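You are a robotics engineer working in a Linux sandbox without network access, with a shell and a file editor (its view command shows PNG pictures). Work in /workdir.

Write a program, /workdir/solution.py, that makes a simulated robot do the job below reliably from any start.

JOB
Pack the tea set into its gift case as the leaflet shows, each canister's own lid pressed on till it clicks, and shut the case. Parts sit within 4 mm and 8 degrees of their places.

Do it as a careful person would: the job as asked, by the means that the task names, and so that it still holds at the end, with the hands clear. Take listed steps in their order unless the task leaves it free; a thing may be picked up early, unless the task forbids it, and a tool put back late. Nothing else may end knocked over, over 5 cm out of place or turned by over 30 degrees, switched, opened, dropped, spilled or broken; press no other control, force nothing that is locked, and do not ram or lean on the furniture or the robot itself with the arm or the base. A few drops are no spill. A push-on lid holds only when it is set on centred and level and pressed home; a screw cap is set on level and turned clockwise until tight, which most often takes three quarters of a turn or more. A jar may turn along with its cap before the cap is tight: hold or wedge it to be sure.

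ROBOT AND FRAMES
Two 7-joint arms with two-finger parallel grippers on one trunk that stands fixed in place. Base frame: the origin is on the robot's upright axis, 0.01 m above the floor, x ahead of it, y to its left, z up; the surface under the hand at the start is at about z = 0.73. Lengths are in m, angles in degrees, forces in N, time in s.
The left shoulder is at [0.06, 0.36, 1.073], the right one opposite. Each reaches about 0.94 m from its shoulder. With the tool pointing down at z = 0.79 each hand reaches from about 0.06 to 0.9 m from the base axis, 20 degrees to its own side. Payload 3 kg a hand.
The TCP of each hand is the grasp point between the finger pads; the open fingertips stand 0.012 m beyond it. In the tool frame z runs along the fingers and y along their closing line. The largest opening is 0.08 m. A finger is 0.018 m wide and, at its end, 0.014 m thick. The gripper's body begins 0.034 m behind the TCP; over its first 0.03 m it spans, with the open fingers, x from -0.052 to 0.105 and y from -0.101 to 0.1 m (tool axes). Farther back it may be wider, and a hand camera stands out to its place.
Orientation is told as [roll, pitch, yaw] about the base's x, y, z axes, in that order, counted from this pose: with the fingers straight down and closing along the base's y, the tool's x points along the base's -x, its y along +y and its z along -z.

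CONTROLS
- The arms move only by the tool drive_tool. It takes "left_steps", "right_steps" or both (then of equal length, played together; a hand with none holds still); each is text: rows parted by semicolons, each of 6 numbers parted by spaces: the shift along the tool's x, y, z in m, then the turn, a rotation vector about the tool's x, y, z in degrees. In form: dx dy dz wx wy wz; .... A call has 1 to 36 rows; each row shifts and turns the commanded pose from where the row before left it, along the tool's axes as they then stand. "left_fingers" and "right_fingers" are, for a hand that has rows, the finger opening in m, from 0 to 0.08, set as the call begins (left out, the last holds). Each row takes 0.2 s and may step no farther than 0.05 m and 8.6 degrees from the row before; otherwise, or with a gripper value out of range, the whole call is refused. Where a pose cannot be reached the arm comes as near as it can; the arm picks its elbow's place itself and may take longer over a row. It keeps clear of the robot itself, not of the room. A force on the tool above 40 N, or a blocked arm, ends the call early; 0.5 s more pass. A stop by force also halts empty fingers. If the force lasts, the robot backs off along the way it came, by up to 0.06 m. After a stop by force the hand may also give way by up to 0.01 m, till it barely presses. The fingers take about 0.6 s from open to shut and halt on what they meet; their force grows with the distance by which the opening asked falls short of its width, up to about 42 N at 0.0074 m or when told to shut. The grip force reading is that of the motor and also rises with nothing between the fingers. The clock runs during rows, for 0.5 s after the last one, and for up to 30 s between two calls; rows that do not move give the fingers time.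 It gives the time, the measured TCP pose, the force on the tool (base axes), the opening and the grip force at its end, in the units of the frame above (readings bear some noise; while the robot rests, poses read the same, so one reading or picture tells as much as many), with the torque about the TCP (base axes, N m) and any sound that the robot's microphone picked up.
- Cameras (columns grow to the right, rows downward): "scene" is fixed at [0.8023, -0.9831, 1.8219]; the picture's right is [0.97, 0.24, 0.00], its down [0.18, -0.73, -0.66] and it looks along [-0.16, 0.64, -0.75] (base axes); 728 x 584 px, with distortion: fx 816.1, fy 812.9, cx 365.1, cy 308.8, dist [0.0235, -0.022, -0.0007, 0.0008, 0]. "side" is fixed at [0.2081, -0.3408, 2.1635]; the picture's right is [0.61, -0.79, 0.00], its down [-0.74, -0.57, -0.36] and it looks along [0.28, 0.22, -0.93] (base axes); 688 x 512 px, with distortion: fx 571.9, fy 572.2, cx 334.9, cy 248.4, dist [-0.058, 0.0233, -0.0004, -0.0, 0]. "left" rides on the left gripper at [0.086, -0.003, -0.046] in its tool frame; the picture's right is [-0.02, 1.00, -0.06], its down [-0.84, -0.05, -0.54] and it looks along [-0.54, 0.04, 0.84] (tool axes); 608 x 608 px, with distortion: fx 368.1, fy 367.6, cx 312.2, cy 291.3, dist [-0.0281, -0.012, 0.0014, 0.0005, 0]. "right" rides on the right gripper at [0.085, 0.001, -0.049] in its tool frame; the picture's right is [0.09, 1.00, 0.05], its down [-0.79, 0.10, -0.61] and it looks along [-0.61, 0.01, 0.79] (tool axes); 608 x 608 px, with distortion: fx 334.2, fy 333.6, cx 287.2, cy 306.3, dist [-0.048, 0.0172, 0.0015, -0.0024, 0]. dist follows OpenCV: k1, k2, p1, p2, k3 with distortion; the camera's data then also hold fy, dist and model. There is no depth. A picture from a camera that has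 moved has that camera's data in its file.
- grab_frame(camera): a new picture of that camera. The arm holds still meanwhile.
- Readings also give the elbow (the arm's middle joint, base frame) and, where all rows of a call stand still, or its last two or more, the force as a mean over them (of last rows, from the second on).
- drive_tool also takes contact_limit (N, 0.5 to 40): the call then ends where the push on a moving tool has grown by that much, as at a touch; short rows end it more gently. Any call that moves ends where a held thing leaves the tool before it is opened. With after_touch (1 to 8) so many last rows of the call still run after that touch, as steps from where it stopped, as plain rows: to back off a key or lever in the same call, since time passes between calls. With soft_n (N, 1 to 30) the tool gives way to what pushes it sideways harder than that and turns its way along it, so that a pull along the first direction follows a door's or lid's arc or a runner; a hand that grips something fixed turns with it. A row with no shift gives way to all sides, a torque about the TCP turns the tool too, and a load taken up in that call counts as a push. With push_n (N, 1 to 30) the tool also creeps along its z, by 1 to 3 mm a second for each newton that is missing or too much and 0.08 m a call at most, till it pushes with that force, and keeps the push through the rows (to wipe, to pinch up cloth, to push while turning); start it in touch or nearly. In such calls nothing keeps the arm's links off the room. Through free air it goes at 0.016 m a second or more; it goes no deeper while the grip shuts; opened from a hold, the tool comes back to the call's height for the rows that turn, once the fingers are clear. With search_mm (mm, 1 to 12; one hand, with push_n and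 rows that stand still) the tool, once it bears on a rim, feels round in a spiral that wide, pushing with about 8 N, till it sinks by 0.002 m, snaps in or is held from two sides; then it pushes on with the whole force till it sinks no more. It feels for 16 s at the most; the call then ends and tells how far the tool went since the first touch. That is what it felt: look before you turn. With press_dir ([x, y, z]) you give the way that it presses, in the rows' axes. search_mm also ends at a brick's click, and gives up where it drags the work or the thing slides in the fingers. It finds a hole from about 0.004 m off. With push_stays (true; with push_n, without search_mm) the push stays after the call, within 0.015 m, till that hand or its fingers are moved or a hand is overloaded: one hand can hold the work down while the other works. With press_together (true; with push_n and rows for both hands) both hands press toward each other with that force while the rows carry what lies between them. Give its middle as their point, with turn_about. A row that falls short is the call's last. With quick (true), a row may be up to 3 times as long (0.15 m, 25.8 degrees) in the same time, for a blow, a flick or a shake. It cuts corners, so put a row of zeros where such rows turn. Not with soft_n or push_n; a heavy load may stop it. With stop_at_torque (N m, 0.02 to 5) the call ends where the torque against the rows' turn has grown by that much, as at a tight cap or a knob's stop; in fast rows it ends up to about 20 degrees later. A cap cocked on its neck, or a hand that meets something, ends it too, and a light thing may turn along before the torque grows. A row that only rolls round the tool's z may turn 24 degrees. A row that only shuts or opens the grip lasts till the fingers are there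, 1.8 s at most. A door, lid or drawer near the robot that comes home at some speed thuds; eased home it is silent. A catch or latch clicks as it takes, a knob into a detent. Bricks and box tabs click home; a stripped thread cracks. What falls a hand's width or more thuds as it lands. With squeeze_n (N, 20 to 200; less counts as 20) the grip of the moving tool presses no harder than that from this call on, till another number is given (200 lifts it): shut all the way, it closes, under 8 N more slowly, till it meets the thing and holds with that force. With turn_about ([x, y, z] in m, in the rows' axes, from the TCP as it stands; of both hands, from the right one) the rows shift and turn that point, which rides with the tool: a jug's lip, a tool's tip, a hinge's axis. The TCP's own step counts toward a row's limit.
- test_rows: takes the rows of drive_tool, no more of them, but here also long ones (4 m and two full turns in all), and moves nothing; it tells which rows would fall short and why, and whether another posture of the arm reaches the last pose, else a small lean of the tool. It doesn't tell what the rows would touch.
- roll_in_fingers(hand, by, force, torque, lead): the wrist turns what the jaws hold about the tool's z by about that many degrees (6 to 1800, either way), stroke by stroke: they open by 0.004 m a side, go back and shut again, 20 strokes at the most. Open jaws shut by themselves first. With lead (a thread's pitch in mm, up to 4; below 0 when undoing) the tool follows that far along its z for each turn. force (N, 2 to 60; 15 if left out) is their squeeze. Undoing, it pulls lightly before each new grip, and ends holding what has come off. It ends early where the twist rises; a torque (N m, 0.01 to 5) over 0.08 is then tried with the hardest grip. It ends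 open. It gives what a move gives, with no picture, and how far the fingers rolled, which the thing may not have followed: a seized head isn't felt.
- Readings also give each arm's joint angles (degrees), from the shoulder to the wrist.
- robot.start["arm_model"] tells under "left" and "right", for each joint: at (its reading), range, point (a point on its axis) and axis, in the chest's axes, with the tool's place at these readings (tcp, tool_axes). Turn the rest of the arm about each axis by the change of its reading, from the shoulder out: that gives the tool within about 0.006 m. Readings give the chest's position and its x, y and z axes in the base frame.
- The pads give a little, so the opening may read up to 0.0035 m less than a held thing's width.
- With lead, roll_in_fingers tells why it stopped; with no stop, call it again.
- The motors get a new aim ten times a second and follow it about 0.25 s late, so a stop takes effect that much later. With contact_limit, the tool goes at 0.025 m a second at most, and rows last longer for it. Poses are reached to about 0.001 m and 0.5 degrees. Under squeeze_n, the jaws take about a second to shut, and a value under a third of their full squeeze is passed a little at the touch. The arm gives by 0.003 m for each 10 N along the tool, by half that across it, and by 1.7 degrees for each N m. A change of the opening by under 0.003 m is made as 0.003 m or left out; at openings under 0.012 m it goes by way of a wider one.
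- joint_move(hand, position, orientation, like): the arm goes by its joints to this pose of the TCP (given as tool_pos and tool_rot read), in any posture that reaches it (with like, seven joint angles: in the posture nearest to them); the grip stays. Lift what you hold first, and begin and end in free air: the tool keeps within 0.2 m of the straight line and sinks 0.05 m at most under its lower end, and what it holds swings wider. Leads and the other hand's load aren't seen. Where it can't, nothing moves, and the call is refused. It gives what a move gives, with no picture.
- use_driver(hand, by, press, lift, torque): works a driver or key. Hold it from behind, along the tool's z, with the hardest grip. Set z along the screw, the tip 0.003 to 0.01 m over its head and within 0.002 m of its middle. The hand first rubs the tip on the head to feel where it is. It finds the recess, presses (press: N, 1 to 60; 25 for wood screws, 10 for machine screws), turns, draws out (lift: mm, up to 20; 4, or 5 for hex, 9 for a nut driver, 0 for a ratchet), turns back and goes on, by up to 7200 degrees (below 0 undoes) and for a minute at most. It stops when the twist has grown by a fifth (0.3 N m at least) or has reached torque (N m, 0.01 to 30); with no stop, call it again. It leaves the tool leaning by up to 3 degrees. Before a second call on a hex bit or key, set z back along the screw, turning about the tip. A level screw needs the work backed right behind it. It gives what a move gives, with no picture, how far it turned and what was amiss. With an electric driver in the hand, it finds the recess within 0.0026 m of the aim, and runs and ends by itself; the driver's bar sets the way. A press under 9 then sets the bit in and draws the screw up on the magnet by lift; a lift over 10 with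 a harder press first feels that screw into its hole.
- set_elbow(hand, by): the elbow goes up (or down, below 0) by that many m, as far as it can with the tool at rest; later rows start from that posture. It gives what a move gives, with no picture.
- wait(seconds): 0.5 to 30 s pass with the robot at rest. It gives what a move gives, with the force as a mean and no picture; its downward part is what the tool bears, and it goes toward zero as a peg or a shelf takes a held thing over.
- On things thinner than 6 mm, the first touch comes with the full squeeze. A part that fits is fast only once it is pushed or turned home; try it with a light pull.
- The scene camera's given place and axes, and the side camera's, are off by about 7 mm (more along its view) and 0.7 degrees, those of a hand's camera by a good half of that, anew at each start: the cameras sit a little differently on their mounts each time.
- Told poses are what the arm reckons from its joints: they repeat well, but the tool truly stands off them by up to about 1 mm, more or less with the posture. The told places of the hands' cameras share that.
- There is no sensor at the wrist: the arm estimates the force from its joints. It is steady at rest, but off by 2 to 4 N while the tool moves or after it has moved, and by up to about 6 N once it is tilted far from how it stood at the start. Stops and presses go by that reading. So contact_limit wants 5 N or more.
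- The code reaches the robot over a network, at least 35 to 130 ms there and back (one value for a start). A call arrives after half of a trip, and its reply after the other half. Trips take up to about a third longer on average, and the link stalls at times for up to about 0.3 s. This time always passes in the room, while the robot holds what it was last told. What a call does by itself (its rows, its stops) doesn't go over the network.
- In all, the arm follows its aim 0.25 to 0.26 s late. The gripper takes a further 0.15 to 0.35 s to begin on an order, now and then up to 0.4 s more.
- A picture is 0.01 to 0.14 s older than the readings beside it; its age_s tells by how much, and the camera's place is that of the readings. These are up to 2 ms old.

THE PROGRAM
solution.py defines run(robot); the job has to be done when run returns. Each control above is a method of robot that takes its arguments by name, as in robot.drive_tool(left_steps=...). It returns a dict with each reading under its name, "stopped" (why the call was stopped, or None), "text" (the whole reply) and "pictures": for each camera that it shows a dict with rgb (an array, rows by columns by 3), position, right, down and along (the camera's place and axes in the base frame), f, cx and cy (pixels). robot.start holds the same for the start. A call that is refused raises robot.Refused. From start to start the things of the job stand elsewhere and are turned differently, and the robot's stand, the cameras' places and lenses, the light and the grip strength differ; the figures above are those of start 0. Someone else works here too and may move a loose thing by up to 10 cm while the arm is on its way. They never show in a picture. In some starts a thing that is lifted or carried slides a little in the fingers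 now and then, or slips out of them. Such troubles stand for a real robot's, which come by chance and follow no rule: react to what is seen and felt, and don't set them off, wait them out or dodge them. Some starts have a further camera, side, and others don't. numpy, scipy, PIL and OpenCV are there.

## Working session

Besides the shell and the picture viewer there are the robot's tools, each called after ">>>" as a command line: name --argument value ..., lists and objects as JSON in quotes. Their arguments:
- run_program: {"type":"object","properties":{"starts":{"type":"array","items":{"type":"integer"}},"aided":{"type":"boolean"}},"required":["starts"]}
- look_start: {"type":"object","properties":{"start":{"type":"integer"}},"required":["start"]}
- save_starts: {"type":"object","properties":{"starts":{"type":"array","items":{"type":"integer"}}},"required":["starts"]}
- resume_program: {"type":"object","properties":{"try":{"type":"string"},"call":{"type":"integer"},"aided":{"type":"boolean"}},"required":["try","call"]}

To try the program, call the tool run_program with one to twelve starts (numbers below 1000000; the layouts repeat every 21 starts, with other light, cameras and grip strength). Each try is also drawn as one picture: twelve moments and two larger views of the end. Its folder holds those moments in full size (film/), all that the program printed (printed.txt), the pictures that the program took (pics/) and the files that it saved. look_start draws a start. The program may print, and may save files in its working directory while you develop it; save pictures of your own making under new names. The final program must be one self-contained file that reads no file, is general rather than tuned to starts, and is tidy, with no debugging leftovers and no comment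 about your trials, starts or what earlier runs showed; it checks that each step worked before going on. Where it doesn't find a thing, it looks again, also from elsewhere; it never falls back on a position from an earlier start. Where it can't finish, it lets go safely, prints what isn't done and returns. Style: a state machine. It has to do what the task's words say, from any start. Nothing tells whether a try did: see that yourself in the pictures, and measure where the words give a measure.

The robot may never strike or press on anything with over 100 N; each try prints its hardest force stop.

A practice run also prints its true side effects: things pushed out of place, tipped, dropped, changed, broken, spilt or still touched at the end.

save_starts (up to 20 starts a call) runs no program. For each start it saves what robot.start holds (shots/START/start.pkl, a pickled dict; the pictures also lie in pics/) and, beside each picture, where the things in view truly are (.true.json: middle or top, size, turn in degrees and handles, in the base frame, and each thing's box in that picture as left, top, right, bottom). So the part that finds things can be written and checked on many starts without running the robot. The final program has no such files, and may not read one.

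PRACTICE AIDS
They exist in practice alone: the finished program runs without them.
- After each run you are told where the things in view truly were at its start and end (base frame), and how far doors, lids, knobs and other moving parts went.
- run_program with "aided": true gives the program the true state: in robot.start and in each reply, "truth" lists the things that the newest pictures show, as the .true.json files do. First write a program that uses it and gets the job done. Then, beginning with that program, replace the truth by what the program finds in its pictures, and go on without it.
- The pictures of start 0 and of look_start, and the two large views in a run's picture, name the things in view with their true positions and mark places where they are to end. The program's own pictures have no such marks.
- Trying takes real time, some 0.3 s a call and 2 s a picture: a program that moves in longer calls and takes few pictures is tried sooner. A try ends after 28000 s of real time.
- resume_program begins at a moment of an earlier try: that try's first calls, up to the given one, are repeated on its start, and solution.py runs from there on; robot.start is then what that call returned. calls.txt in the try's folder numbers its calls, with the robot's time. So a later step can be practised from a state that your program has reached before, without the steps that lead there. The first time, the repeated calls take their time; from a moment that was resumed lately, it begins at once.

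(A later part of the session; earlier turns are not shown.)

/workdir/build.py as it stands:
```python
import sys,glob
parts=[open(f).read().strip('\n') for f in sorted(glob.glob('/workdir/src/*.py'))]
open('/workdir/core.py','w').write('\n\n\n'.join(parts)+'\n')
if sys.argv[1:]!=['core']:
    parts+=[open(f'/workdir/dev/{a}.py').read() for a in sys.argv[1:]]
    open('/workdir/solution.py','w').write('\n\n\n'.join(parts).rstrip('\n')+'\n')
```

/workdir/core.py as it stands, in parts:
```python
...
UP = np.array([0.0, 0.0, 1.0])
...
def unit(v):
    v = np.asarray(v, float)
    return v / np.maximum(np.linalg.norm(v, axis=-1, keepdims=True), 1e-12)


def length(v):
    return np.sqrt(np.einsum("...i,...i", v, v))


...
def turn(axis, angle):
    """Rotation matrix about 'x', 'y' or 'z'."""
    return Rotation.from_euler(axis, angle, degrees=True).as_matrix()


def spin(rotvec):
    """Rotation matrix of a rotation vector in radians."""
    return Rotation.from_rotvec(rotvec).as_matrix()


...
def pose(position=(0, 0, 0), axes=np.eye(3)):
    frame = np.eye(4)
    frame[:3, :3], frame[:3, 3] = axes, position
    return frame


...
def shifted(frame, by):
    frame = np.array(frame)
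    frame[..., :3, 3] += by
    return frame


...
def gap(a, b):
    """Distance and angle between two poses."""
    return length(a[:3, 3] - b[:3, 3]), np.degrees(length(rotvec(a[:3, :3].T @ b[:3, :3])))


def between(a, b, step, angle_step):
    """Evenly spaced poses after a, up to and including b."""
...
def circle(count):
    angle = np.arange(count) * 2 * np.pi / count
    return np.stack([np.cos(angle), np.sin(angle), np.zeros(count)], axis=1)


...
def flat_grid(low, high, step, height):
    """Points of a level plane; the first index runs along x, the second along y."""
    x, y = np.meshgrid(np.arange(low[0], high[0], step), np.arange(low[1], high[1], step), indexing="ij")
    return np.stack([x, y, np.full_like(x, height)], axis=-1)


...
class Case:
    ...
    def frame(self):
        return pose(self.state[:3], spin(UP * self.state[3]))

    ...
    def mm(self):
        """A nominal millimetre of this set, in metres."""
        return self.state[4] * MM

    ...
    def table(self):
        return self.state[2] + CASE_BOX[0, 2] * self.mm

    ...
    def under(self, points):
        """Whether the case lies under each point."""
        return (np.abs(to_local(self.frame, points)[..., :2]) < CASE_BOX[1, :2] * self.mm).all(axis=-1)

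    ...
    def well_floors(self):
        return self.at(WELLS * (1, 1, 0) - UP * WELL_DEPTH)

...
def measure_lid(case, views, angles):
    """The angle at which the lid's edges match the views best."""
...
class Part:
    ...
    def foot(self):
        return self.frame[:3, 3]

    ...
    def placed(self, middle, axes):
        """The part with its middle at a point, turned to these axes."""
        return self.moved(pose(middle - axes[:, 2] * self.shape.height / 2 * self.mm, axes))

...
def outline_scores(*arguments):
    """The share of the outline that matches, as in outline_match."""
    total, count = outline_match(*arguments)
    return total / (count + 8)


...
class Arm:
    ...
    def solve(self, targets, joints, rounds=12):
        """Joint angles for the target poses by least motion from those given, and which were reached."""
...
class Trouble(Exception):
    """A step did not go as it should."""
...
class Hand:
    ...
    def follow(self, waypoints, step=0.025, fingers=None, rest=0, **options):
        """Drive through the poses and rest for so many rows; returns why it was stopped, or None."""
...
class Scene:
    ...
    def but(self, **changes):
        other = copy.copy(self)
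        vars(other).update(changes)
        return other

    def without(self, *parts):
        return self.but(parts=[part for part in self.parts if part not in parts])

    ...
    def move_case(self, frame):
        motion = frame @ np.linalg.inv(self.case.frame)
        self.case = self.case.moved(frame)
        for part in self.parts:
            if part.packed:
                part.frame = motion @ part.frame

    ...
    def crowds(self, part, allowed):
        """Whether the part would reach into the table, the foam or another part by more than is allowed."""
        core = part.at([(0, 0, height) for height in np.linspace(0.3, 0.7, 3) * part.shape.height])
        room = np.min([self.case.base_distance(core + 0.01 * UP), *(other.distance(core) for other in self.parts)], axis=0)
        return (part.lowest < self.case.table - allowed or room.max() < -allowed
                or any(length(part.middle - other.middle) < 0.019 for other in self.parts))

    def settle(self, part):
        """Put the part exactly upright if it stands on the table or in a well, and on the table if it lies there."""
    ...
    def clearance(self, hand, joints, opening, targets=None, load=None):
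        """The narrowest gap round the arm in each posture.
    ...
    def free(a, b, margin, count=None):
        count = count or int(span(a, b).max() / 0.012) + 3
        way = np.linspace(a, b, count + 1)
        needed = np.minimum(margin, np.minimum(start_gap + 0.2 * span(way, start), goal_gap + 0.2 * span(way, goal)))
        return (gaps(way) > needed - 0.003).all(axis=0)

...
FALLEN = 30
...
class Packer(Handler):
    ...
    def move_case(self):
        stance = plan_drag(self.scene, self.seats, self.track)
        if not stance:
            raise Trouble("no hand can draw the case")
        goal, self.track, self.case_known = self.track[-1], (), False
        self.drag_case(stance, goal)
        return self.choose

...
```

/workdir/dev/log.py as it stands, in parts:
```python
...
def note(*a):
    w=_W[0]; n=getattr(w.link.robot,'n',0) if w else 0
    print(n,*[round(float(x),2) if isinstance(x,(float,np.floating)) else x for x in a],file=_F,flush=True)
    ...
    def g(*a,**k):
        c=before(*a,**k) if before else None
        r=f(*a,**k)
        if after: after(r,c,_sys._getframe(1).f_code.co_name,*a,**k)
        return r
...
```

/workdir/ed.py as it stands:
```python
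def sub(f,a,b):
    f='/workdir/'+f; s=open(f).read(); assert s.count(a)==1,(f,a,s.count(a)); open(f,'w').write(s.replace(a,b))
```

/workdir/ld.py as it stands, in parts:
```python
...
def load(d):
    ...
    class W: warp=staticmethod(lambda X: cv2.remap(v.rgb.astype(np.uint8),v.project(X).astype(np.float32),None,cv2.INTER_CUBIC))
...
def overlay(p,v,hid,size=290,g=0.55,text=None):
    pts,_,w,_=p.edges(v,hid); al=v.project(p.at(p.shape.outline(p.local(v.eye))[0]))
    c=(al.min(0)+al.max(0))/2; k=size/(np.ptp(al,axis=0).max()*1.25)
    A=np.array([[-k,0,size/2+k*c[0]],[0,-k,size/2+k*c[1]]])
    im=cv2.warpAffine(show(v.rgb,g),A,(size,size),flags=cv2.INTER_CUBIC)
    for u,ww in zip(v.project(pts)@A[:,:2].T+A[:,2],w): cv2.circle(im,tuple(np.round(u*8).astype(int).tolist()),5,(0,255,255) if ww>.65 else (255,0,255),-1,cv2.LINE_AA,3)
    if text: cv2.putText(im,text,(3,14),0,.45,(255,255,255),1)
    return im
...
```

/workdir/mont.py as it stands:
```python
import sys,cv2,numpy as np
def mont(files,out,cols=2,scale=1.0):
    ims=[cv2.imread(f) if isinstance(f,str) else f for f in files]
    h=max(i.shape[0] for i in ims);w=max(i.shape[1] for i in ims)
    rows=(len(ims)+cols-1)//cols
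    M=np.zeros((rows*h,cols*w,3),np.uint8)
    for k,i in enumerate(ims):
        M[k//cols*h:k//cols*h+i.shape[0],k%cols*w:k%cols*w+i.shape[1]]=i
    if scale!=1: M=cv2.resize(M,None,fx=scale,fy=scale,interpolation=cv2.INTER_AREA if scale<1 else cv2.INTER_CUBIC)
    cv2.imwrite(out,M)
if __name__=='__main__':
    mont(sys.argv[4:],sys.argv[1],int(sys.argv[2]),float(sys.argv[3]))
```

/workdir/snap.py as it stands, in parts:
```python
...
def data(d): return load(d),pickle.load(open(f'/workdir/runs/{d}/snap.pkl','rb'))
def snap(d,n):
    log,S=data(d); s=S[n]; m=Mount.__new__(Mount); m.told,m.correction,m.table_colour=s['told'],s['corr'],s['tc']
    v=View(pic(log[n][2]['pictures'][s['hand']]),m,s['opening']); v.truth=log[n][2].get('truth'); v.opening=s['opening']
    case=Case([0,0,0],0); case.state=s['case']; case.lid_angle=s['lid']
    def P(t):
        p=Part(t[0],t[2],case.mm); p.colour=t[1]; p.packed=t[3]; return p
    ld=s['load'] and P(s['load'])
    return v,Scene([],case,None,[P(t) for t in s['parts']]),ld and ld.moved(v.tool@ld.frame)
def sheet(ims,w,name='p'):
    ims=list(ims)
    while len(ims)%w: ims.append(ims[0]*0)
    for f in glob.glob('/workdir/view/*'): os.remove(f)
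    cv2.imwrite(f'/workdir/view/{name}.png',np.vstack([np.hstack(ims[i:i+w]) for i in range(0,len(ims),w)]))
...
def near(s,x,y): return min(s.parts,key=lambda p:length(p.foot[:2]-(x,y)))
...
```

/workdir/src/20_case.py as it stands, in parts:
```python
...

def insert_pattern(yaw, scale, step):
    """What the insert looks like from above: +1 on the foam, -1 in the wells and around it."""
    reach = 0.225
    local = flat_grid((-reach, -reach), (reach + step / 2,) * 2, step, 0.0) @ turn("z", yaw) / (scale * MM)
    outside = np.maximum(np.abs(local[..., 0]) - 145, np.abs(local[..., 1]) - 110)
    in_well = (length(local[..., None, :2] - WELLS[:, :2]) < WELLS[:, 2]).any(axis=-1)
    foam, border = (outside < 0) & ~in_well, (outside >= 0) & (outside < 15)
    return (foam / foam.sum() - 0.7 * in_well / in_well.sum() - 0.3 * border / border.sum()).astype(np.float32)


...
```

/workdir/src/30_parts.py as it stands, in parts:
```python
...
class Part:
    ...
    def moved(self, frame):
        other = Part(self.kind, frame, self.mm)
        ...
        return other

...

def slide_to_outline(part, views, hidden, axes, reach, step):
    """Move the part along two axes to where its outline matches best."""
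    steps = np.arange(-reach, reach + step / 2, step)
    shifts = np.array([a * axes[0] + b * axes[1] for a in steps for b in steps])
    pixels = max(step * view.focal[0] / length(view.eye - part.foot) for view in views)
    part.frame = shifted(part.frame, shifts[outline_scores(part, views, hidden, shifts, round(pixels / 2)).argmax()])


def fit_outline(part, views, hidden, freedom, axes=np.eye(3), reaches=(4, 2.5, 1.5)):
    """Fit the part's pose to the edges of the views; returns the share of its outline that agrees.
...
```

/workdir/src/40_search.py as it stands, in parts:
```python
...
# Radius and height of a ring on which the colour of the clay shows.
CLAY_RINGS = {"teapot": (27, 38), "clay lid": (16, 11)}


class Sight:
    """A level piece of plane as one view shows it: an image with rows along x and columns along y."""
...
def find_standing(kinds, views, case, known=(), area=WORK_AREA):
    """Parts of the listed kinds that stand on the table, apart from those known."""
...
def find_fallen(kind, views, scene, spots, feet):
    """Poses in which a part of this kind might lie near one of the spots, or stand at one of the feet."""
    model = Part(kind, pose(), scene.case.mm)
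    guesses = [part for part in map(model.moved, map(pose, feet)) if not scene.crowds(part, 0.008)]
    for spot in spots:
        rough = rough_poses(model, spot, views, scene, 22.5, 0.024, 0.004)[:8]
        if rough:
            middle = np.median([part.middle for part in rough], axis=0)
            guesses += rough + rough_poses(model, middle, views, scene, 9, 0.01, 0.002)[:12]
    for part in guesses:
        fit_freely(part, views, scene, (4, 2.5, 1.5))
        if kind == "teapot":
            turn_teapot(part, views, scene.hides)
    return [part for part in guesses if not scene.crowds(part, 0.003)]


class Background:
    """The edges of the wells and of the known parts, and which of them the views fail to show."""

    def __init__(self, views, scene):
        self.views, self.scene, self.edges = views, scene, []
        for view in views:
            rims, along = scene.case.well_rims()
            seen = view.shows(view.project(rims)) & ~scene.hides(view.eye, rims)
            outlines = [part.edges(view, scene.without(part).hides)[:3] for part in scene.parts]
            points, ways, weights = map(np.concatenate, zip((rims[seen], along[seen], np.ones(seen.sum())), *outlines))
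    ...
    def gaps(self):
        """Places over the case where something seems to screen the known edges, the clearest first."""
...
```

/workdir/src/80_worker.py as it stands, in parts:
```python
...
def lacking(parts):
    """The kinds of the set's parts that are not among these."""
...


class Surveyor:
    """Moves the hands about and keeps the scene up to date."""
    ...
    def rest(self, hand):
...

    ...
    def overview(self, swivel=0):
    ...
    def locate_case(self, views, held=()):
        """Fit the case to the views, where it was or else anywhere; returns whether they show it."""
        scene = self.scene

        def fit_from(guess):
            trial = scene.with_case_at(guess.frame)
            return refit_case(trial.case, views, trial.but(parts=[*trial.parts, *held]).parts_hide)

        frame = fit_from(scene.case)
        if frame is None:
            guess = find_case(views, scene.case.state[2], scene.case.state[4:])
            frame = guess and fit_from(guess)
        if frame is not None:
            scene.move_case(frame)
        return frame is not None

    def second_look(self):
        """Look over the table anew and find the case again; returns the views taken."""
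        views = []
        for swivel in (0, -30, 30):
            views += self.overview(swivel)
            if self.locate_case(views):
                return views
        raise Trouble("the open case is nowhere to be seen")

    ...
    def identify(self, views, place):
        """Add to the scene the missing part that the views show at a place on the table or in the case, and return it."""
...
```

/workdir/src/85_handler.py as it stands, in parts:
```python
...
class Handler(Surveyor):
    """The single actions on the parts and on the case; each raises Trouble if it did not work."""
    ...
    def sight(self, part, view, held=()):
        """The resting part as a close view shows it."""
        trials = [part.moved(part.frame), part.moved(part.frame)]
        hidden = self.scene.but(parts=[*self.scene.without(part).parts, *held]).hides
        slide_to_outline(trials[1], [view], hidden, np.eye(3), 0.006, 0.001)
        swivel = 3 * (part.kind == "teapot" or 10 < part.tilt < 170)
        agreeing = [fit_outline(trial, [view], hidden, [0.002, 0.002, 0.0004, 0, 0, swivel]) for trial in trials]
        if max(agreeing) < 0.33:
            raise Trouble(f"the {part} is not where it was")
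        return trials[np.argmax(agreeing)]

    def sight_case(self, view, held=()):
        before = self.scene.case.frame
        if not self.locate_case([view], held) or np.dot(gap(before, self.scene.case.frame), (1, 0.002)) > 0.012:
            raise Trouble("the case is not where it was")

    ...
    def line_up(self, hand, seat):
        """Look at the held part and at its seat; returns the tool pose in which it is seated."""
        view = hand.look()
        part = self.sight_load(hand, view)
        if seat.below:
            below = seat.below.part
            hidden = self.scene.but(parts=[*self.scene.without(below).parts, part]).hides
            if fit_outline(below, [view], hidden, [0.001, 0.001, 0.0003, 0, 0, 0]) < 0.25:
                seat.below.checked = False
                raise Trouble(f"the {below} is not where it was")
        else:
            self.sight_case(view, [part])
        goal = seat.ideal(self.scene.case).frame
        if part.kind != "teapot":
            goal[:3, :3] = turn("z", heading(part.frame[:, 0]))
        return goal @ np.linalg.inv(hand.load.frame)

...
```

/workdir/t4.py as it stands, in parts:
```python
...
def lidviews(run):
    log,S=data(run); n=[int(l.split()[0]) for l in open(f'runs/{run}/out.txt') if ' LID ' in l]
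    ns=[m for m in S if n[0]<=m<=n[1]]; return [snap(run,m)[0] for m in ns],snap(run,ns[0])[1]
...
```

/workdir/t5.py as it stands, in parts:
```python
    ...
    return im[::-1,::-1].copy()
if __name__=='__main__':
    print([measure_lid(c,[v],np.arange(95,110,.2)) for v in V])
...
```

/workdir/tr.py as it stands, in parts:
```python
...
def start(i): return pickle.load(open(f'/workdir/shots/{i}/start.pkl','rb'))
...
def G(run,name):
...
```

```bash
cd /workdir && python3 - <<'E'
from ed import sub
sub('src/85_handler.py',"np.eye(3), 0.006, 0.001)","0.012, 0.001)")
sub('src/30_parts.py','''def slide_to_outline(part, views, hidden, axes, reach, step):
    """Move the part along two axes to where its outline matches best."""
    steps = np.arange(-reach, reach + step / 2, step)
    shifts = np.array([a * axes[0] + b * axes[1] for a in steps for b in steps])
''','''def slide_to_outline(part, views, hidden, reach, step):
    """Slide the part sideways to where its outline matches best."""
    shifts = flat_grid((-reach, -reach), (reach + step / 2,) * 2, step, 0.0).reshape(-1, 3)
''')
sub('src/85_handler.py','''            below = seat.below.part
            hidden = self.scene.but(parts=[*self.scene.without(below).parts, part]).hides
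            if fit_outline(below, [view], hidden, [0.001, 0.001, 0.0003, 0, 0, 0]) < 0.25:
                seat.below.checked = False
                raise Trouble(f"the {below} is not where it was")
''','''            seat.below.checked = False
            seat.below.part.frame = self.sight(seat.below.part, view, [part]).frame
''')
E
grep -n slide_to_outline src/* dev/log.py; python3 build.py core; python3 t8.py; cat > t9.py <<'E'
from snap import *
import sys,collections
np.set_printoptions(precision=1)
R=collections.defaultdict(list)
for d in sorted(glob.glob('runs/02[02]_*')):
    d=d.split('/')[-1]; log,S=data(d); P={}
    for l in open(f'runs/{d}/out.txt'):
        if ' PICK ' in l: P[int(l.split()[0])]=np.array(l.split('[')[1].split(']')[0].split(),float)/1e3
    for n in S:
        if S[n]['fr']=='pick':
            v,s,p=snap(d,n); H=Handler.__new__(Handler); H.scene=s
            b=near(s,*P[max(k for k in P if k<n)][:2])
            if str(b)=='blue lid': continue
            t=min((t for t in v.truth if b.kind in t['name'] and (b.colour or '') in t['name']),key=lambda t:length(t['centre']-b.middle))
            try: c=H.sight(b,v); e=(c.middle-t['centre'])[:2]*1e3
            except Trouble: c=None; e=np.array([99,99])
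            if c: f=fit_outline(c.moved(c.frame),[v],s.without(b).hides,[.001,.001,.0003,0,0,0]); R[str(b)].append((f,length(e)))
            if (c is None and length((b.middle-t['centre'])[:2])<.014) or (c and length(e)>2.2): print(d,n,b,c and round(f,2),(b.middle-t['centre'])[:2]*1e3,e)
for k,r in R.items(): r=np.array(r); print(k,len(r),'fit',np.round(np.sort(r[:,0])[:4]*100),np.median(r[:,1]).round(2))
E
time python3 t9.py
```

```text
src/30_parts.py:214:def slide_to_outline(part, views, hidden, reach, step):
src/85_handler.py:50:        slide_to_outline(trials[1], [view], hidden, 0.012, 0.001)
022_start51 456 red canister 0.43 [0.7 2.5] [-0.3  0. ]
022_start51 458 red canister 0.43 [1.7 2.8] [ 0.1 -0.3]
022_start51 480 black canister 0.35 [0.4 4.1] [-0.1  0.3]
022_start51 482 black canister 0.27 [0.1 4. ] [ 0.1 -0.1]
022_start51 505 blue canister 0.46 [0.8 3.7] [-0.5  0.1]
022_start51 507 blue canister 0.45 [0.7 3.4] [-0.6 -0.1]
022_start53 522 black canister 0.27 [ -0.3 -10. ] [-0.5 -0.7]
022_start53 524 black canister 0.19 [-0.4 -9.7] [-0.6 -1.1]
beaker 24 fit [52. 62. 65. 67.] old 0.57 new 0.6
teapot 24 fit [44. 44. 48. 48.] old 0.62 new 0.64
canister 74 fit [19. 27. 27. 35.] old 0.74 new 0.68
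020_start46 59 red lid 0.63 [ 1.  -1.8] [ 1.4 -2. ]
022_start53 295 white cup 0.48 [-5.1 -0.8] [-6.9  0. ]
022_start53 297 white cup 0.45 [-6.9  0. ] [-6.1 -0.5]
beaker 30 fit [66. 69. 69. 70.] 0.48
teapot 40 fit [49. 50. 51. 52.] 0.93
strainer 30 fit [69. 71. 73. 76.] 0.55
black canister 33 fit [63. 63. 69. 70.] 0.53
clay lid 28 fit [62. 64. 64. 65.] 0.76
white cup 93 fit [45. 48. 61. 63.] 0.83
green cup 88 fit [60. 63. 65. 65.] 0.65
red canister 30 fit [65. 68. 71. 72.] 0.86
blue canister 30 fit [66. 71. 72. 73.] 0.77
red lid 30 fit [58. 63. 64. 65.] 0.71
black lid 30 fit [58. 60. 60. 61.] 0.82
real	0m45.984s
user	0m42.791s
sys	0m3.239s
```

```bash
cd /workdir && cat > t9.py <<'E'
from snap import *
import sys,collections
np.set_printoptions(precision=0)
R=collections.defaultdict(list); T=collections.defaultdict(list); rng=np.random.default_rng(0)
def sight(s,part,view,held=()):
    trials = [part.moved(part.frame), part.moved(part.frame)]
    hidden = s.but(parts=[*s.without(part).parts, *held]).hides
    slide_to_outline(trials[1], [view], hidden, 0.012, 0.001)
    swivel = 3 * (part.kind == "teapot" or 10 < part.tilt < 170)
    a = [fit_outline(trial, [view], hidden, [0.002, 0.002, 0.0004, 0, 0, swivel]) for trial in trials]
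    return max(a),outline_scores(trials[np.argmax(a)],[view],hidden)[0]
for d in sorted(glob.glob('runs/02[02]_*')):
    d=d.split('/')[-1]; log,S=data(d); P={}
    for l in open(f'runs/{d}/out.txt'):
        if ' PICK ' in l: P[int(l.split()[0])]=np.array(l.split('[')[1].split(']')[0].split(),float)/1e3
    for n in S:
        if S[n]['fr']=='line_up' and S[n]['load'][0] in('lid','strainer','clay lid'):
            v,s,p=snap(d,n); b=min((q for q in s.parts if q.packed),key=lambda q:length(q.foot[:2]-p.foot[:2])); T['L '+b.kind].append(sight(s,b,v,[p]))
        if S[n]['fr']=='pick':
            v,s,p=snap(d,n)
            b=near(s,*P[max(k for k in P if k<n)][:2])
            if str(b)=='blue lid': continue
            t=min((t for t in v.truth if b.kind in t['name'] and (b.colour or '') in t['name']),key=lambda t:length(t['centre']-b.middle))
            if length((b.middle-t['centre'])[:2])>.004: continue
            T[b.kind].append(sight(s,b,v))
            b.frame=shifted(b.frame,circle(36)[rng.integers(36)]*rng.uniform(.021,.05))
            R[b.kind].append(sight(s,b,v))
for k in T:
    print(k,'true',*np.sort(T[k],axis=0)[:4].T*100,'false',*(np.sort(R[k],axis=0)[-6:].T*100 if R[k] else ()))
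E
time python3 t9.py
```

```text
beaker true [68. 68. 68. 69.] [47. 47. 50. 51.] false [37. 39. 40. 41. 43. 51.] [13. 15. 15. 20. 22. 25.]
teapot true [47. 49. 49. 52.] [30. 39. 40. 40.] false [32. 33. 35. 36. 39. 40.] [ 9.  9. 10. 10. 12. 14.]
strainer true [67. 71. 73. 78.] [46. 53. 54. 59.] false [34. 34. 34. 36. 38. 41.] [11. 11. 12. 14. 16. 17.]
L beaker true [51. 62. 63. 67.] [42. 42. 44. 46.] false
canister true [63. 63. 65. 67.] [45. 48. 49. 50.] false [35. 36. 36. 36. 38. 39.] [15. 15. 16. 16. 19. 21.]
clay lid true [62. 64. 64. 65.] [36. 37. 39. 41.] false [32. 33. 33. 33. 35. 39.] [10. 11. 11. 11. 13. 14.]
L teapot true [47. 47. 51. 51.] [29. 29. 30. 30.] false
cup true [61. 62. 62. 62.] [38. 38. 39. 41.] false [41. 41. 42. 43. 44. 46.] [21. 23. 25. 26. 33. 35.]
lid true [53. 57. 59. 59.] [25. 31. 32. 36.] false [38. 39. 39. 40. 42. 44.] [15. 16. 16. 19. 21. 26.]
L canister true [55. 60. 63. 64.] [42. 44. 44. 45.] false
real	1m10.798s
user	1m7.858s
sys	0m3.162s
```

```bash
cd /workdir && sed -i 's/a = \[fit_outline(trial, \[view\], hidden, \[0.002, 0.002, 0.0004, 0, 0, swivel\]) for/a = [fit_outline(trial, [view], hidden, [0.002, 0.002, 0.0004, 0, 0, swivel])-12*length(trial.foot-part.foot) for/' t9.py && python3 t9.py | sed 's/\[[^]]*\] false/false/; s/\[[^]]*\]$//'
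```

```text
beaker true [67. 68. 68. 69.] false [31. 32. 32. 33. 34. 40.] 
teapot true [44. 48. 49. 51.] false [29. 29. 30. 32. 34. 35.] 
strainer true [67. 71. 73. 77.] false [29. 31. 32. 32. 33. 34.] 
L beaker true [50. 62. 63. 66.] false
canister true [62. 62. 65. 66.] false [30. 31. 33. 33. 35. 36.] 
clay lid true [62. 64. 64. 64.] false [27. 28. 28. 33. 33. 35.] 
L teapot true [47. 47. 50. 51.] false
cup true [59. 59. 61. 62.] false [35. 35. 35. 39. 41. 41.] 
lid true [52. 56. 57. 59.] false [34. 34. 34. 34. 35. 36.] 
L canister true [49. 55. 58. 62.] false
```

```bash
cd /workdir && python3 - <<'E'
from ed import sub
sub('src/85_handler.py','''        agreeing = [fit_outline(trial, [view], hidden, [0.002, 0.002, 0.0004, 0, 0, swivel]) for trial in trials]
        if max(agreeing) < 0.33:
            raise Trouble(f"the {part} is not where it was")
        return trials[np.argmax(agreeing)]
''','''        agreeing = [fit_outline(trial, [view], hidden, [0.002, 0.002, 0.0004, 0, 0, swivel]) for trial in trials]
        likely = agreeing - 12 * length([trial.foot - part.foot for trial in trials])
        if likely.max() < 0.36:
            raise Trouble(f"the {part} is not where it was")
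        return trials[likely.argmax()]
''')
E
awk '$1>=120 && $1<=200' runs/022_start50/out.txt | cut -c1-170 | grep -v ' fit sight '
```

```text
120  grip 67.0
121  ! drive_tool stopped: stopped in row 5 (right hand): the held thing left the tool; the commanded pose is now the measured one heard: None
121  ~SLID drive_tool teapot [-2.2 -0.4 56.5] tilt 0 vs 0.2
121 TROUBLE the teapot is not in the fingers
121 == recover t=233 cpu=77
123 == look_again t=237 cpu=77
152  case [ 0.9 -1.2 -2. ] 0.09
162 FALLEN ['teapot'] 4 [438.  310.  749.5] teapot [428.8 301.7 758.4] tilt 0.0 ev 104.71 small clay teapot [-0.8  0.3  1.6] 0
162 == plan_room t=299 cpu=96
162 == fetch t=299 cpu=98
162 PICK teapot [428.8 301.7 734.5] left lean 12 cost 3.9
164  sight teapot 0.46 [0.8 0.1 0.1] [-1.7  0.1  1.4] 0
166  sight teapot 0.4 [-0.1 -0.   0.4] [-1.6  0.1  1. ] 0
168  grip 67.9
169 == pack t=330 cpu=98
169 == set_aside t=330 cpu=98
169 SETDOWN [330.3 -75.5 768.3] left lean 12 cost 3.7
173  down [0.  0.  0.5] [-1.1  1.3  6.6]
176  sight teapot 0.42 [ 2.2 -0.4  0.1] [-3.2  2.4  1.4] 0
176 == fetch t=341 cpu=99
176 PICK teapot [332.3 -75.3 734.7] left lean -0 cost 2.4
178  sight teapot 0.46 [-1.7  2.2  0.2] [-1.4  0.2  1.3] 0
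180  sight teapot 0.45 [ 0.1 -0.1  0.6] [-1.6  0.3  0.8] 0
182  grip 67.3
183 == pack t=353 cpu=100
183 INSERT left lean -0 cost 1.1
186  fit sight_load teapot 0.57 [-1.4  0.8  0.8] [-0.2  0.  -0. ]
186  case [-0.9  1.5  1.7] 0.09
188  fit sight_load teapot 0.49 [-1.3  0.8  0.7] [-0.  -0.2  0. ]
188  case [-0.1 -0.   0.2] 0.01
189 depth [ 0.   0.  -1.5] [-0.1  0.8  1.8]
191 == review t=367 cpu=100
199  case [ 0.2 -0.1 -0.2] 0.05
199 sits [0.7 0.9 0.5] beaker 4 0.89 yaw 0.01 1.28
199 sits [-0.4  0.5  0.6] teapot 4 0.68 yaw -0.67 1.6
199 == fetch t=378 cpu=101
199 PICK strainer [ 511.  -226.7  735.5] left lean -12 cost 2.9
```

```bash
cd /workdir && python3 - <<'E'
from ed import sub
sub('src/80_worker.py','''        """Look over the table anew and find the case again; returns the views taken."""
        views = []
        for swivel in (0, -30, 30):
            views += self.overview(swivel)
            if self.locate_case(views):
                return views
''','''        """Look over the table anew and see if the case has moved; returns the views taken."""
        scene, before, views = self.scene, self.scene.case.frame, []
        for swivel in (0, -30, 30):
            views += self.overview(swivel)
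            if self.locate_case(views):
                level = shifted(scene.case.frame, UP * (before - scene.case.frame)[2, 3])
                scene.move_case(level if case_shift(before, level) > 0.004 else before)
                return views
''')
sub('src/85_handler.py',"np.dot(gap(before, self.scene.case.frame), (1, 0.002)) > 0.012","case_shift(before, self.scene.case.frame) > 0.012")
sub('src/20_case.py','''def insert_pattern(''','''def case_shift(before, after):
    """About how far the outer wells move between two frames of the case."""
    return np.dot(gap(before, after), (1, 0.002))


def insert_pattern(''')
E
python3 build.py core; grep -h FALLEN runs/0{18,19,20,22}_*/out.txt | wc -l; grep FALLEN runs/0{18,19,20,22}_*/out.txt | sed 's/runs.//; s/.out.txt//; s/  */ /g' | cut -c1-175
```

```text
41
018_start13:384 FALLEN cup 4 1 [1010. -206. 754.8] None
018_start13:395 FALLEN cup 4 1 [ 902. -210. 754.8] None
018_start13:404 FALLEN cup 4 70 [649.7 35.9 776.9] [603.8 -85.3 777.4] tilt 170.68 score 0.58 34.61 white tasting cup [ 0.2 0.3 -11.4] 0
018_start13:452 FALLEN cup 4 1 [ 918. -210. 755.2] None
018_start13:461 FALLEN cup 4 70 [649.9 35.9 777.2] [603.7 -84.8 777.4] tilt 168.7 score 0.57 34.29 white tasting cup [ 0.3 -0.2 -11.4] 0
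018_start13:488 FALLEN cup 4 1 [510. 150. 755.2] [499.1 152.4 756.1] tilt 80.93 score 0.69 131.49 white tasting cup [-0.1 0.6 -0.1] 81
018_start13:564 FALLEN cup 4 1 [433.2 103.7 755. ] [434.3 103.6 767.6] tilt 162.69 score 0.46 46.61 white tasting cup [ -1.3 0.4 -11.6] 0
018_start13:604 FALLEN cup 4 1 [433.4 103.8 755.2] [433.4 103.6 767.1] tilt 165.31 score 0.49 52.28 white tasting cup [ -0.4 0.4 -11.1] 0
018_start13:650 FALLEN cup 4 1 [433.4 103.6 754.9] [433.2 103.5 768.1] tilt 163.98 score 0.47 49.67 white tasting cup [ -0.2 0.5 -12.1] 0
018_start13:672 FALLEN cup 4 1 [375. 90. 754.9] [366.3 80.9 755.8] tilt 80.71 score 0.68 133.81 white tasting cup [-0.3 0.1 0.2] 81
018_start13:716 FALLEN cup 4 1 [366. 86. 754.8] [366.1 80.6 755.6] tilt 82.94 score 0.59 102.47 white tasting cup [-0.1 0.4 0.4] 81
018_start13:791 FALLEN cup 4 1 [434.5 103.1 755. ] [434.9 103. 754.3] tilt 1.07 score 0.55 68.63 white tasting cup [0.1 1. 1.7] 0
018_start14:303 FALLEN cup 4 1 [751.7 313. 760.2] [751.6 313. 760.3] tilt 0.18 score 0.65 97.34 green tasting cup [-0.6 -0. 0.7] 0
018_start14:348 FALLEN cup 4 1 [751.9 312.7 760.1] [750.8 313.6 761.4] tilt 2.84 score 0.6 88.26 green tasting cup [ 0.2 -0.6 -0.4] 0
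018_start14:393 FALLEN cup 4 1 [751.6 313. 760. ] [751.6 313.1 760.4] tilt 0.01 score 0.66 100.55 green tasting cup [-0.6 -0.1 0.6] 0
018_start14:438 FALLEN cup 4 1 [751.9 312.5 760.1] [751.4 313.3 760.6] tilt 1.03 score 0.62 89.8 green tasting cup [-0.4 -0.3 0.4] 0
018_start15:147 FALLEN cup 4 1 [892.2 119. 764.9] [892.3 118.8 765.6] tilt 0.58 score 0.52 71.17 green tasting cup [0.7 0.2 0.4] 0
018_start15:442 FALLEN cup 4 1 [ 686. -422. 764.2] None
018_start15:453 FALLEN cup 4 70 [541.6 210.9 786.4] [447.1 172.2 786.9] tilt 162.58 score 0.48 25.85 green tasting cup [ -0.1 0.8 -10.9] 0
018_start15:476 FALLEN cup 4 1 [450. 360. 764.2] None
018_start15:513 FALLEN cup 4 1 [ 686. -422. 764.4] None
018_start15:524 FALLEN cup 4 70 [541.6 210.8 786.6] [392.1 92.7 786.4] tilt 167.23 score 0.51 27.31 white tasting cup [ -0.1 0.3 -10.4] 0
018_start15:552 FALLEN cup 4 1 [ 510. -285. 764.4] [ 513.9 -284.2 765.9] tilt 81.1 score 0.65 113.8 white tasting cup [0.1 0.2 1.1] 81
018_start15:630 FALLEN cup 4 1 [ 686. -418. 764.8] [ 686.5 -424.5 766.4] tilt 81.12 score 0.53 73.97 green tasting cup [-0.5 0.5 0.6] 81
018_start15:640 FALLEN cup 4 1 [446. 354. 764.8] [440.1 358.7 766. ] tilt 82.82 score 0.45 51.58 green tasting cup [-0.1 0.3 1. ] 81
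018_start15:840 FALLEN lid 4 1 [ 400.9 -220.6 765.1] [ 401.5 -220.7 753.9] tilt 2.87 score 0.7 112.65 black canister lid [-0.5 -0.3 0.1] 0
019_start0:149 FALLEN ['beaker'] 4 [ 814. -302. 744.9] beaker [ 808.5 -296.5 756.4] tilt 0.0 ev 131.11 green serving beaker [-0.5 0.5 0.6] 0
019_start16:239 FALLEN ['clay lid'] 4 [362. 342. 756.9] clay lid [358.2 345.4 753.9] tilt 0.0 ev 136.91 small clay lid [-0.2 -0.4 0.1] 0
019_start16:544 FALLEN ['lid'] 4 [ 626. -186. 758.5] lid [ 629.2 -191.4 751.3] tilt 0.0 ev 93.65 black canister lid [ 77.8 220.4 55.7] 0
019_start17:188 FALLEN ['teapot'] 4 [506. 306. 761.2] teapot [505.6 291.1 770.1] tilt 0.0 ev 156.41 small clay teapot [-0.6 -0.1 0.9] 0
019_start19:177 FALLEN ['beaker'] 4 [850. 58. 748.2] None
019_start19:188 FALLEN ['beaker'] 4 [508.2 420.1 762. ] beaker [508.3 420.3 761.6] tilt 0.0 ev 117.28 green serving beaker [ 0.7 -0.3 0.4] 0
020_start45:172 FALLEN ['strainer'] 4 [ 702. -186. 759.9] strainer [ 700.8 -187.5 758.8] tilt 0.0 ev 214.02 tea strainer [ 0.2 -0.5 0.2] 0
020_start45:308 FALLEN ['cup'] 4 [742. 494. 759.7] cup [735.7 490.9 765.2] tilt 0.0 ev 84.5 green tasting cup [-0.7 0.1 0.8] 0
022_start49:114 FALLEN ['canister'] 4 [ 458. -182. 745.7] canister [ 460.8 -180.9 759.9] tilt 0.0 ev 168.61 black tea canister [ 0.2 -0.1 0.1] 0
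022_start50:162 FALLEN ['teapot'] 4 [438. 310. 749.5] teapot [428.8 301.7 758.4] tilt 0.0 ev 104.71 small clay teapot [-0.8 0.3 1.6] 0
022_start51:172 FALLEN ['beaker'] 4 [834. 258. 748.7] beaker [823.7 256.1 760.4] tilt 0.0 ev 110.25 green serving beaker [ 0.3 -0.1 0.6] 0
022_start53:259 FALLEN ['cup'] 4 [446. 106. 762.7] cup [437.9 106.2 772. ] tilt 16.33 ev 48.42 white tasting cup [ 5.1 0.8 -3. ] 0
022_start53:343 FALLEN ['cup'] 4 [418. 66. 762.4] cup [414. 65.7 767.7] tilt 0.0 ev 45.22 white tasting cup [ 1. -0.7 1.3] 0
022_start53:567 FALLEN ['lid'] 4 [614. 90. 764.6] lid [615.4 89.8 757.7] tilt 0.0 ev 125.57 black canister lid [ 0.6 0.2 -0.7] 0
022_start54:417 FALLEN ['canister'] 4 [ 310. -158. 749.3] canister [ 308.1 -165.8 762.2] tilt 0.0 ev 197.39 red tea canister [-0.1 -0.2 0.8] 0
```

```bash
cd /workdir && python3 - <<'E'
from ed import sub
sub('src/40_search.py','''    return [part for part in guesses if not scene.crowds(part, 0.003)]
''','''    return [part for part in guesses if not scene.crowds(part, 0.003)]


def at_rest(part, views, scene):
    """The part fitted to the views in the nearest attitude in which it can rest on the bare table."""
    tipping = min(np.array(RESTING_TILTS[part.kind]) - part.tilt, key=abs)
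    axes = spin(unit(np.cross(UP, part.frame[:3, 2])) * np.radians(tipping)) @ part.frame[:3, :3]
    resting = part.placed(part.middle, axes)
    resting.frame = shifted(resting.frame, [*(part.crown - resting.crown)[:2], scene.case.table - resting.lowest])
    fit_outline(resting, views, scene.hides, [0.002, 0.002, 0.0005, 0, 0, 5])
    return resting
''')
sub('src/40_search.py','''CLAY_RINGS = {"teapot": (27, 38), "clay lid": (16, 11)}
''','''CLAY_RINGS = {"teapot": (27, 38), "clay lid": (16, 11)}
RESTING_TILTS = {"teapot": (0, 180), "clay lid": (0, 141), "beaker": (0, 89, 180), "strainer": (0, 59, 180),
                 "cup": (0, 82, 180), "canister": (0, 90, 180), "lid": (0, 90, 180)}
''')
sub('src/80_worker.py','''        scene = self.scene
        in_case = scene.case.under(place) and self.locate_case(views)
        known, spots, feet = Background(views, scene), [np.append(place[:2], scene.case.table + 0.02)], []
        if in_case:
            spots, feet = known.gaps()[:3], scene.case.well_floors()
        parts = [part for kind in dict.fromkeys(lacking(scene.parts))
                 for part in find_fallen(kind, views, scene, spots, feet)]
        part = max(parts, key=known.evidence, default=None)
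        if not part or known.evidence(part) < 30:
            return None
        scene.settle(part)
''','''        scene, kinds = self.scene, list(dict.fromkeys(lacking(self.scene.parts)))
        in_case = scene.case.under(place) and self.locate_case(views)
        known, spots, feet = Background(views, scene), [np.append(place[:2], scene.case.table + 0.02)], []
        if in_case:
            spots, feet = known.gaps()[:3], scene.case.well_floors()
        evidence = {part: known.evidence(part)
                    for kind in kinds for part in find_fallen(kind, views, scene, spots, feet)}
        if not in_case:
            resting = [at_rest(part, views, scene) for part in sorted(evidence, key=evidence.get)[-4:]]
            resting += find_standing(kinds, views, scene.case, scene.parts, place[:2] + [[-0.07], [0.07]])
            evidence.update({part: 1.5 * known.evidence(part) for part in resting if not scene.crowds(part, 0.003)})
        part = max(evidence, key=evidence.get, default=None)
        if not part or evidence[part] < 30:
            return None
        scene.settle(part)
''')
E
python3 build.py core; cat > t3.py <<'E'
from snap import *
import time,sys,re,core
np.set_printoptions(precision=1)
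def tru(v,p):
    T=[t for t in v.truth if 'case' not in t['name']]; t=min(T,key=lambda t:length(t['centre']-p.middle)); return t['name'],(t['centre']-p.middle)*1e3,t['tilt']
EV={}
_e=Background.evidence
def ev(s,p): EV[p]=_e(s,p); return EV[p]
Background.evidence=ev
def redo(run,n,kinds=None):
    l=[l for l in open(f'runs/{run}/out.txt') if l.startswith(f'{n} FALLEN')][0]
    place=np.array(re.findall(r"\[([-\d. ]+)\]",l)[0].split(),float)/1e3
    log,S=data(run); ns=[m for m in S if m<=n and S[m]['fr']=='look_at'][-4:]
    V=[snap(run,m)[0] for m in ns]; W=Surveyor.__new__(Surveyor); W.scene=snap(run,ns[-1])[1]; EV.clear(); t=time.time()
    W.scene.parts=[p for p in W.scene.parts if p.packed or length((p.middle-place)[:2])>.02]
    if kinds: core.lacking=lambda _:kinds
    r=W.identify(V,place); core.lacking=lacking
    P=sorted(EV,key=EV.get,reverse=True); rest=[p for p in P if min(abs(np.array(RESTING_TILTS[p.kind])-p.tilt))<1e-3]; free=[p for p in P if p not in rest]
    print(run,n,*([r,round(r.tilt),*tru(V[-1],r)] if r else [None]),'| free',[(round(p.tilt),round(EV[p])) for p in free[:1]],'rest',list({round(p.tilt):round(EV[p]) for p in rest[::-1]}.items()),'%.0fs'%(time.time()-t),flush=True)
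if __name__=='__main__':
    for a in sys.argv[1:]:
        run,ns=a.split(':')
        for n in ns.split(','): redo(run.replace('_','_start'),int(n))
E
python3 t3.py 018_13:384,395,452,488,564,604,650,716,791 022_53:259,343,567 & python3 t3.py 018_15:442,476,630,640,840 019_19:177 022_50:162 019_16:239,544 020_45:172 > f1.txt; wait; cat f1.txt
```

```text
018_start13 384 None | free [(82, -28)] rest [(82, -28)] 8s
018_start13 395 None | free [(92, -29)] rest [(82, -43), (0, -47)] 7s
018_start13 452 None | free [(121, 2)] rest [(82, -45), (0, -37)] 6s
018_start13 488 cup 82 white tasting cup [ 0.1  0.4 -1.3] 81 | free [(81, 131)] rest [(82, 98)] 6s
018_start13 564 cup 0 white tasting cup [-0.1  0.4  1. ] 0 | free [(1, 64)] rest [(180, 33), (0, 64)] 7s
018_start13 604 cup 0 white tasting cup [-0.1  0.3  0.8] 0 | free [(1, 67)] rest [(180, 30), (0, 63)] 7s
018_start13 650 cup 0 white tasting cup [-0.3  0.5  1.1] 0 | free [(179, 67)] rest [(180, 33), (0, 60)] 7s
018_start13 716 cup 82 white tasting cup [ 0.1  0.4 -1. ] 81 | free [(81, 117)] rest [(82, 108)] 7s
018_start13 791 cup 0 white tasting cup [0.7 0.9 0.9] 0 | free [(1, 72)] rest [(180, 27), (0, 67)] 7s
022_start53 259 cup 0 white tasting cup [0.8 0.4 1. ] 0 | free [(16, 65)] rest [(180, 16), (0, 52)] 8s
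022_start53 343 cup 0 white tasting cup [ 0.7 -0.5  1.3] 0 | free [(5, 60)] rest [(180, 17), (0, 51)] 7s
022_start53 567 lid 0 black canister lid [ 0.5  0.3 -0.7] 0 | free [(1, 124)] rest [(0, 126)] 5s
018_start15 442 cup 82 green tasting cup [-0.1  0.4  0.5] 81 | free [(81, 94)] rest [(82, 90)] 6s
018_start15 476 cup 82 green tasting cup [-0.4  0.1  0.5] 81 | free [(81, 57)] rest [(82, 52)] 6s
018_start15 630 cup 82 green tasting cup [-0.2  0.2 -0. ] 81 | free [(81, 97)] rest [(82, 90)] 6s
018_start15 640 cup 82 green tasting cup [-0.3  0.1 -0. ] 81 | free [(82, 54)] rest [(82, 53)] 6s
018_start15 840 lid 0 black canister lid [-0.5 -0.5  0.9] 0 | free [(4, 118)] rest [(0, 116)] 6s
019_start19 177 None | free [(88, 21)] rest [(89, -10)] 8s
022_start50 162 teapot 0 small clay teapot [-0.7  0.4  1.6] 0 | free [(2, 162)] rest [(0, 151)] 14s
019_start16 239 clay lid 0 small clay lid [-0.2 -0.4  0.1] 0 | free [(1, 140)] rest [(0, 138)] 6s
019_start16 544 lid 0 green tasting cup [ -4.2 150.3  20.7] 0 | free [(1, 95)] rest [(0, 93)] 5s
020_start45 172 strainer 0 tea strainer [ 0.2 -0.5  0.2] 0 | free [(0, 241)] rest [(0, 241)] 7s
```

```bash
cd /workdir && sed -i 's/"cup": (0, 82, 180)/"cup": (0, 81, 180)/' src/40_search.py && python3 build.py core
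cat > t8.py <<'E'
from t3 import *
run,n='018_start13',488
log,S=data(run); ns=[m for m in S if m<=n and S[m]['fr']=='look_at'][-4:]
V=[snap(run,m)[0] for m in ns]; s=snap(run,ns[-1])[1]
P=find_fallen('cup',V,s,[np.array([.5,.152,.756])],[]); B=Background(V,s); p=max(P,key=B.evidence); print(p.tilt,(p.lowest-s.case.table)*1e3)
sheet([overlay(p,v,s.hides,300,.8) for v in V[:3]],3)
E
python3 t8.py
```

```text
163.93850358918738 17.947595726747423
```

View /workdir/view/p.png

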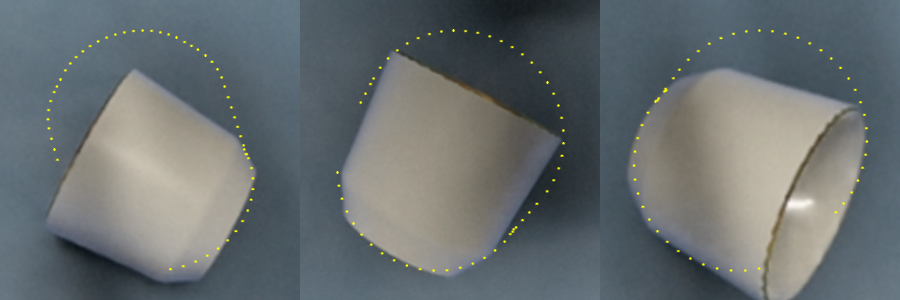

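```bash
cd /workdir && sed -i 's/^P=find_fallen/s=s.without(near(s,.5,.152)) if length(near(s,.5,.152).middle[:2]-(.5,.152))<.03 else s\nP=find_fallen/' t8.py && python3 t8.py
```

```text
80.94645080844806 -1.4195281379290048
```

View /workdir/view/p.png

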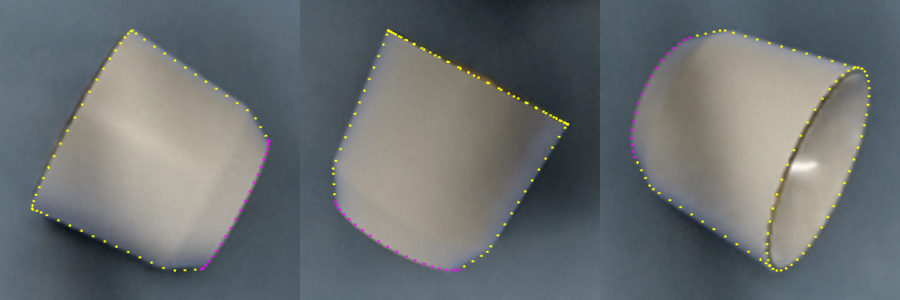

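```bash
cd /workdir && cat > t8.py <<'E'
from ld import *
import collections
out=[];picks=0
for d in sorted(glob.glob('runs/01[6-9]_*')+glob.glob('runs/02[02]_*')):
    d=d.split('/')[-1]; log=load(d); g=None
    for n,(name,kw,r) in enumerate(log):
        if not isinstance(r,dict) or 'time' not in r: continue
        h=kw.get('hand') or ('left' if 'left_steps' in kw else 'right')
        if kw.get('squeeze_n')==30: g=(n,r['time'],np.array(r[h+'_tool_pos'])); picks+=1
        if 'left the tool' in (r.get('stopped') or '') and g:
            p=np.array(r[h+'_tool_pos'])-g[2]; out.append(f"{name[0]}{n-g[0]}:{r['time']-g[1]:.1f}s,{length(p[:2])*1e3:.0f},{p[2]*1e3:.0f}")
print(picks,len(out),*out)
E
python3 t8.py; cat > t9.py <<'E'
from snap import *
for d in sorted(glob.glob('runs/02[02]_*')):
    d=d.split('/')[-1]; log,S=data(d); ns=[n for n in S if S[n]['fr']=='overview']; G=[]
    for n in ns:
        if G and n-G[-1][-1]<9: G[-1].append(n)
        else: G.append([n])
    print(d,[(len(g),round(measure_lid(snap(d,g[-1])[1].case,[snap(d,n)[0] for n in g],np.arange(0,135,.4)),1)) for g in G])
E
python3 t9.py
```

```text
626 17 d2:2.2s,0,81 j4:4.1s,157,130 j4:3.5s,302,92 j4:3.2s,58,85 d2:1.6s,0,65 d2:1.4s,8,54 d2:1.6s,1,69 j5:6.1s,298,272 d2:1.9s,0,79 j5:5.5s,279,307 d1:1.7s,0,80 d1:1.5s,0,48 d31:60.8s,367,102 d1:1.9s,0,55 d1:1.3s,1,56 d1:1.8s,13,72 d1:2.0s,1,80
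020_start43 [(12, 0.0)]
020_start44 [(12, 0.0)]
020_start45 [(12, 102.4), (12, 102.4), (12, 0.0)]
020_start46 [(12, 0.0)]
020_start47 [(12, 0.0)]
020_start48 [(12, 0.0)]
022_start49 [(12, 102.0), (12, 0.0)]
022_start50 [(12, 102.4), (12, 0.0)]
022_start51 [(12, 101.6), (12, 0.0)]
022_start52 [(12, 0.0)]
022_start53 [(12, 102.4), (12, 102.4), (12, 103.6), (12, 0.0)]
022_start54 [(12, 102.0), (12, 0.0)]
```

```bash
cd /workdir
cat > dev/drop.py <<'E'
_begin=Handler.begin; _pick=Handler.pick; _D=dict(rng=None,done=set())
def _rng(s):
    if not _D['rng']: _D['rng']=np.random.default_rng(int(abs(s.link.robot.start['left_tool_pos'][0])*1e4+s.link.robot.start['pictures']['left']['f']*10))
    return _D['rng']
def _let(s,hand,poses,why):
    for t in poses:
        way=np.array(between(hand.aim,t,.02,8)); q,ok=hand.arm.solve(way,hand.joints)
        if ok.all() and s.scene.clearance(hand,q,.08,load=hand.load).min()>.004:
            hand.follow([t]); note('FORCED',why,hand.load,t[:3,3]*1e3); hand.follow([],fingers=.08,rest=4)
def _due(s,p):
    k=sum(x.part is not None for x in s.seats); r=_rng(s).random()
    if k in _D['done'] or r>p or len(_D['done'])>=4: return False
    _D['done'].add(k); return True
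def begin(s,stance):
    hand=_begin(s,stance)
    if _sys._getframe(1).f_code.co_name=='insert' and _due(s,P_CASE):
        r=_rng(s); _let(s,hand,[shifted(hand.aim,circle(36)[r.integers(36)]*r.uniform(.02,.1)+UP*r.uniform(0,.04)) for _ in range(20)],'case')
    return hand
def pick(s,part,stance):
    _pick(s,part,stance); hand=stance.hand
    if _due(s,P_TABLE):
        r=_rng(s); _let(s,hand,[shifted(hand.aim,UP*r.uniform(.03,.1))@pose(axes=turn('y',r.choice([-1,1])*r.uniform(20,45))) for _ in range(20)],'table')
Handler.begin,Handler.pick=begin,pick
P_CASE,P_TABLE=.14,.09
E
python3 build.py log drop rec
```

```text
(no output)
```

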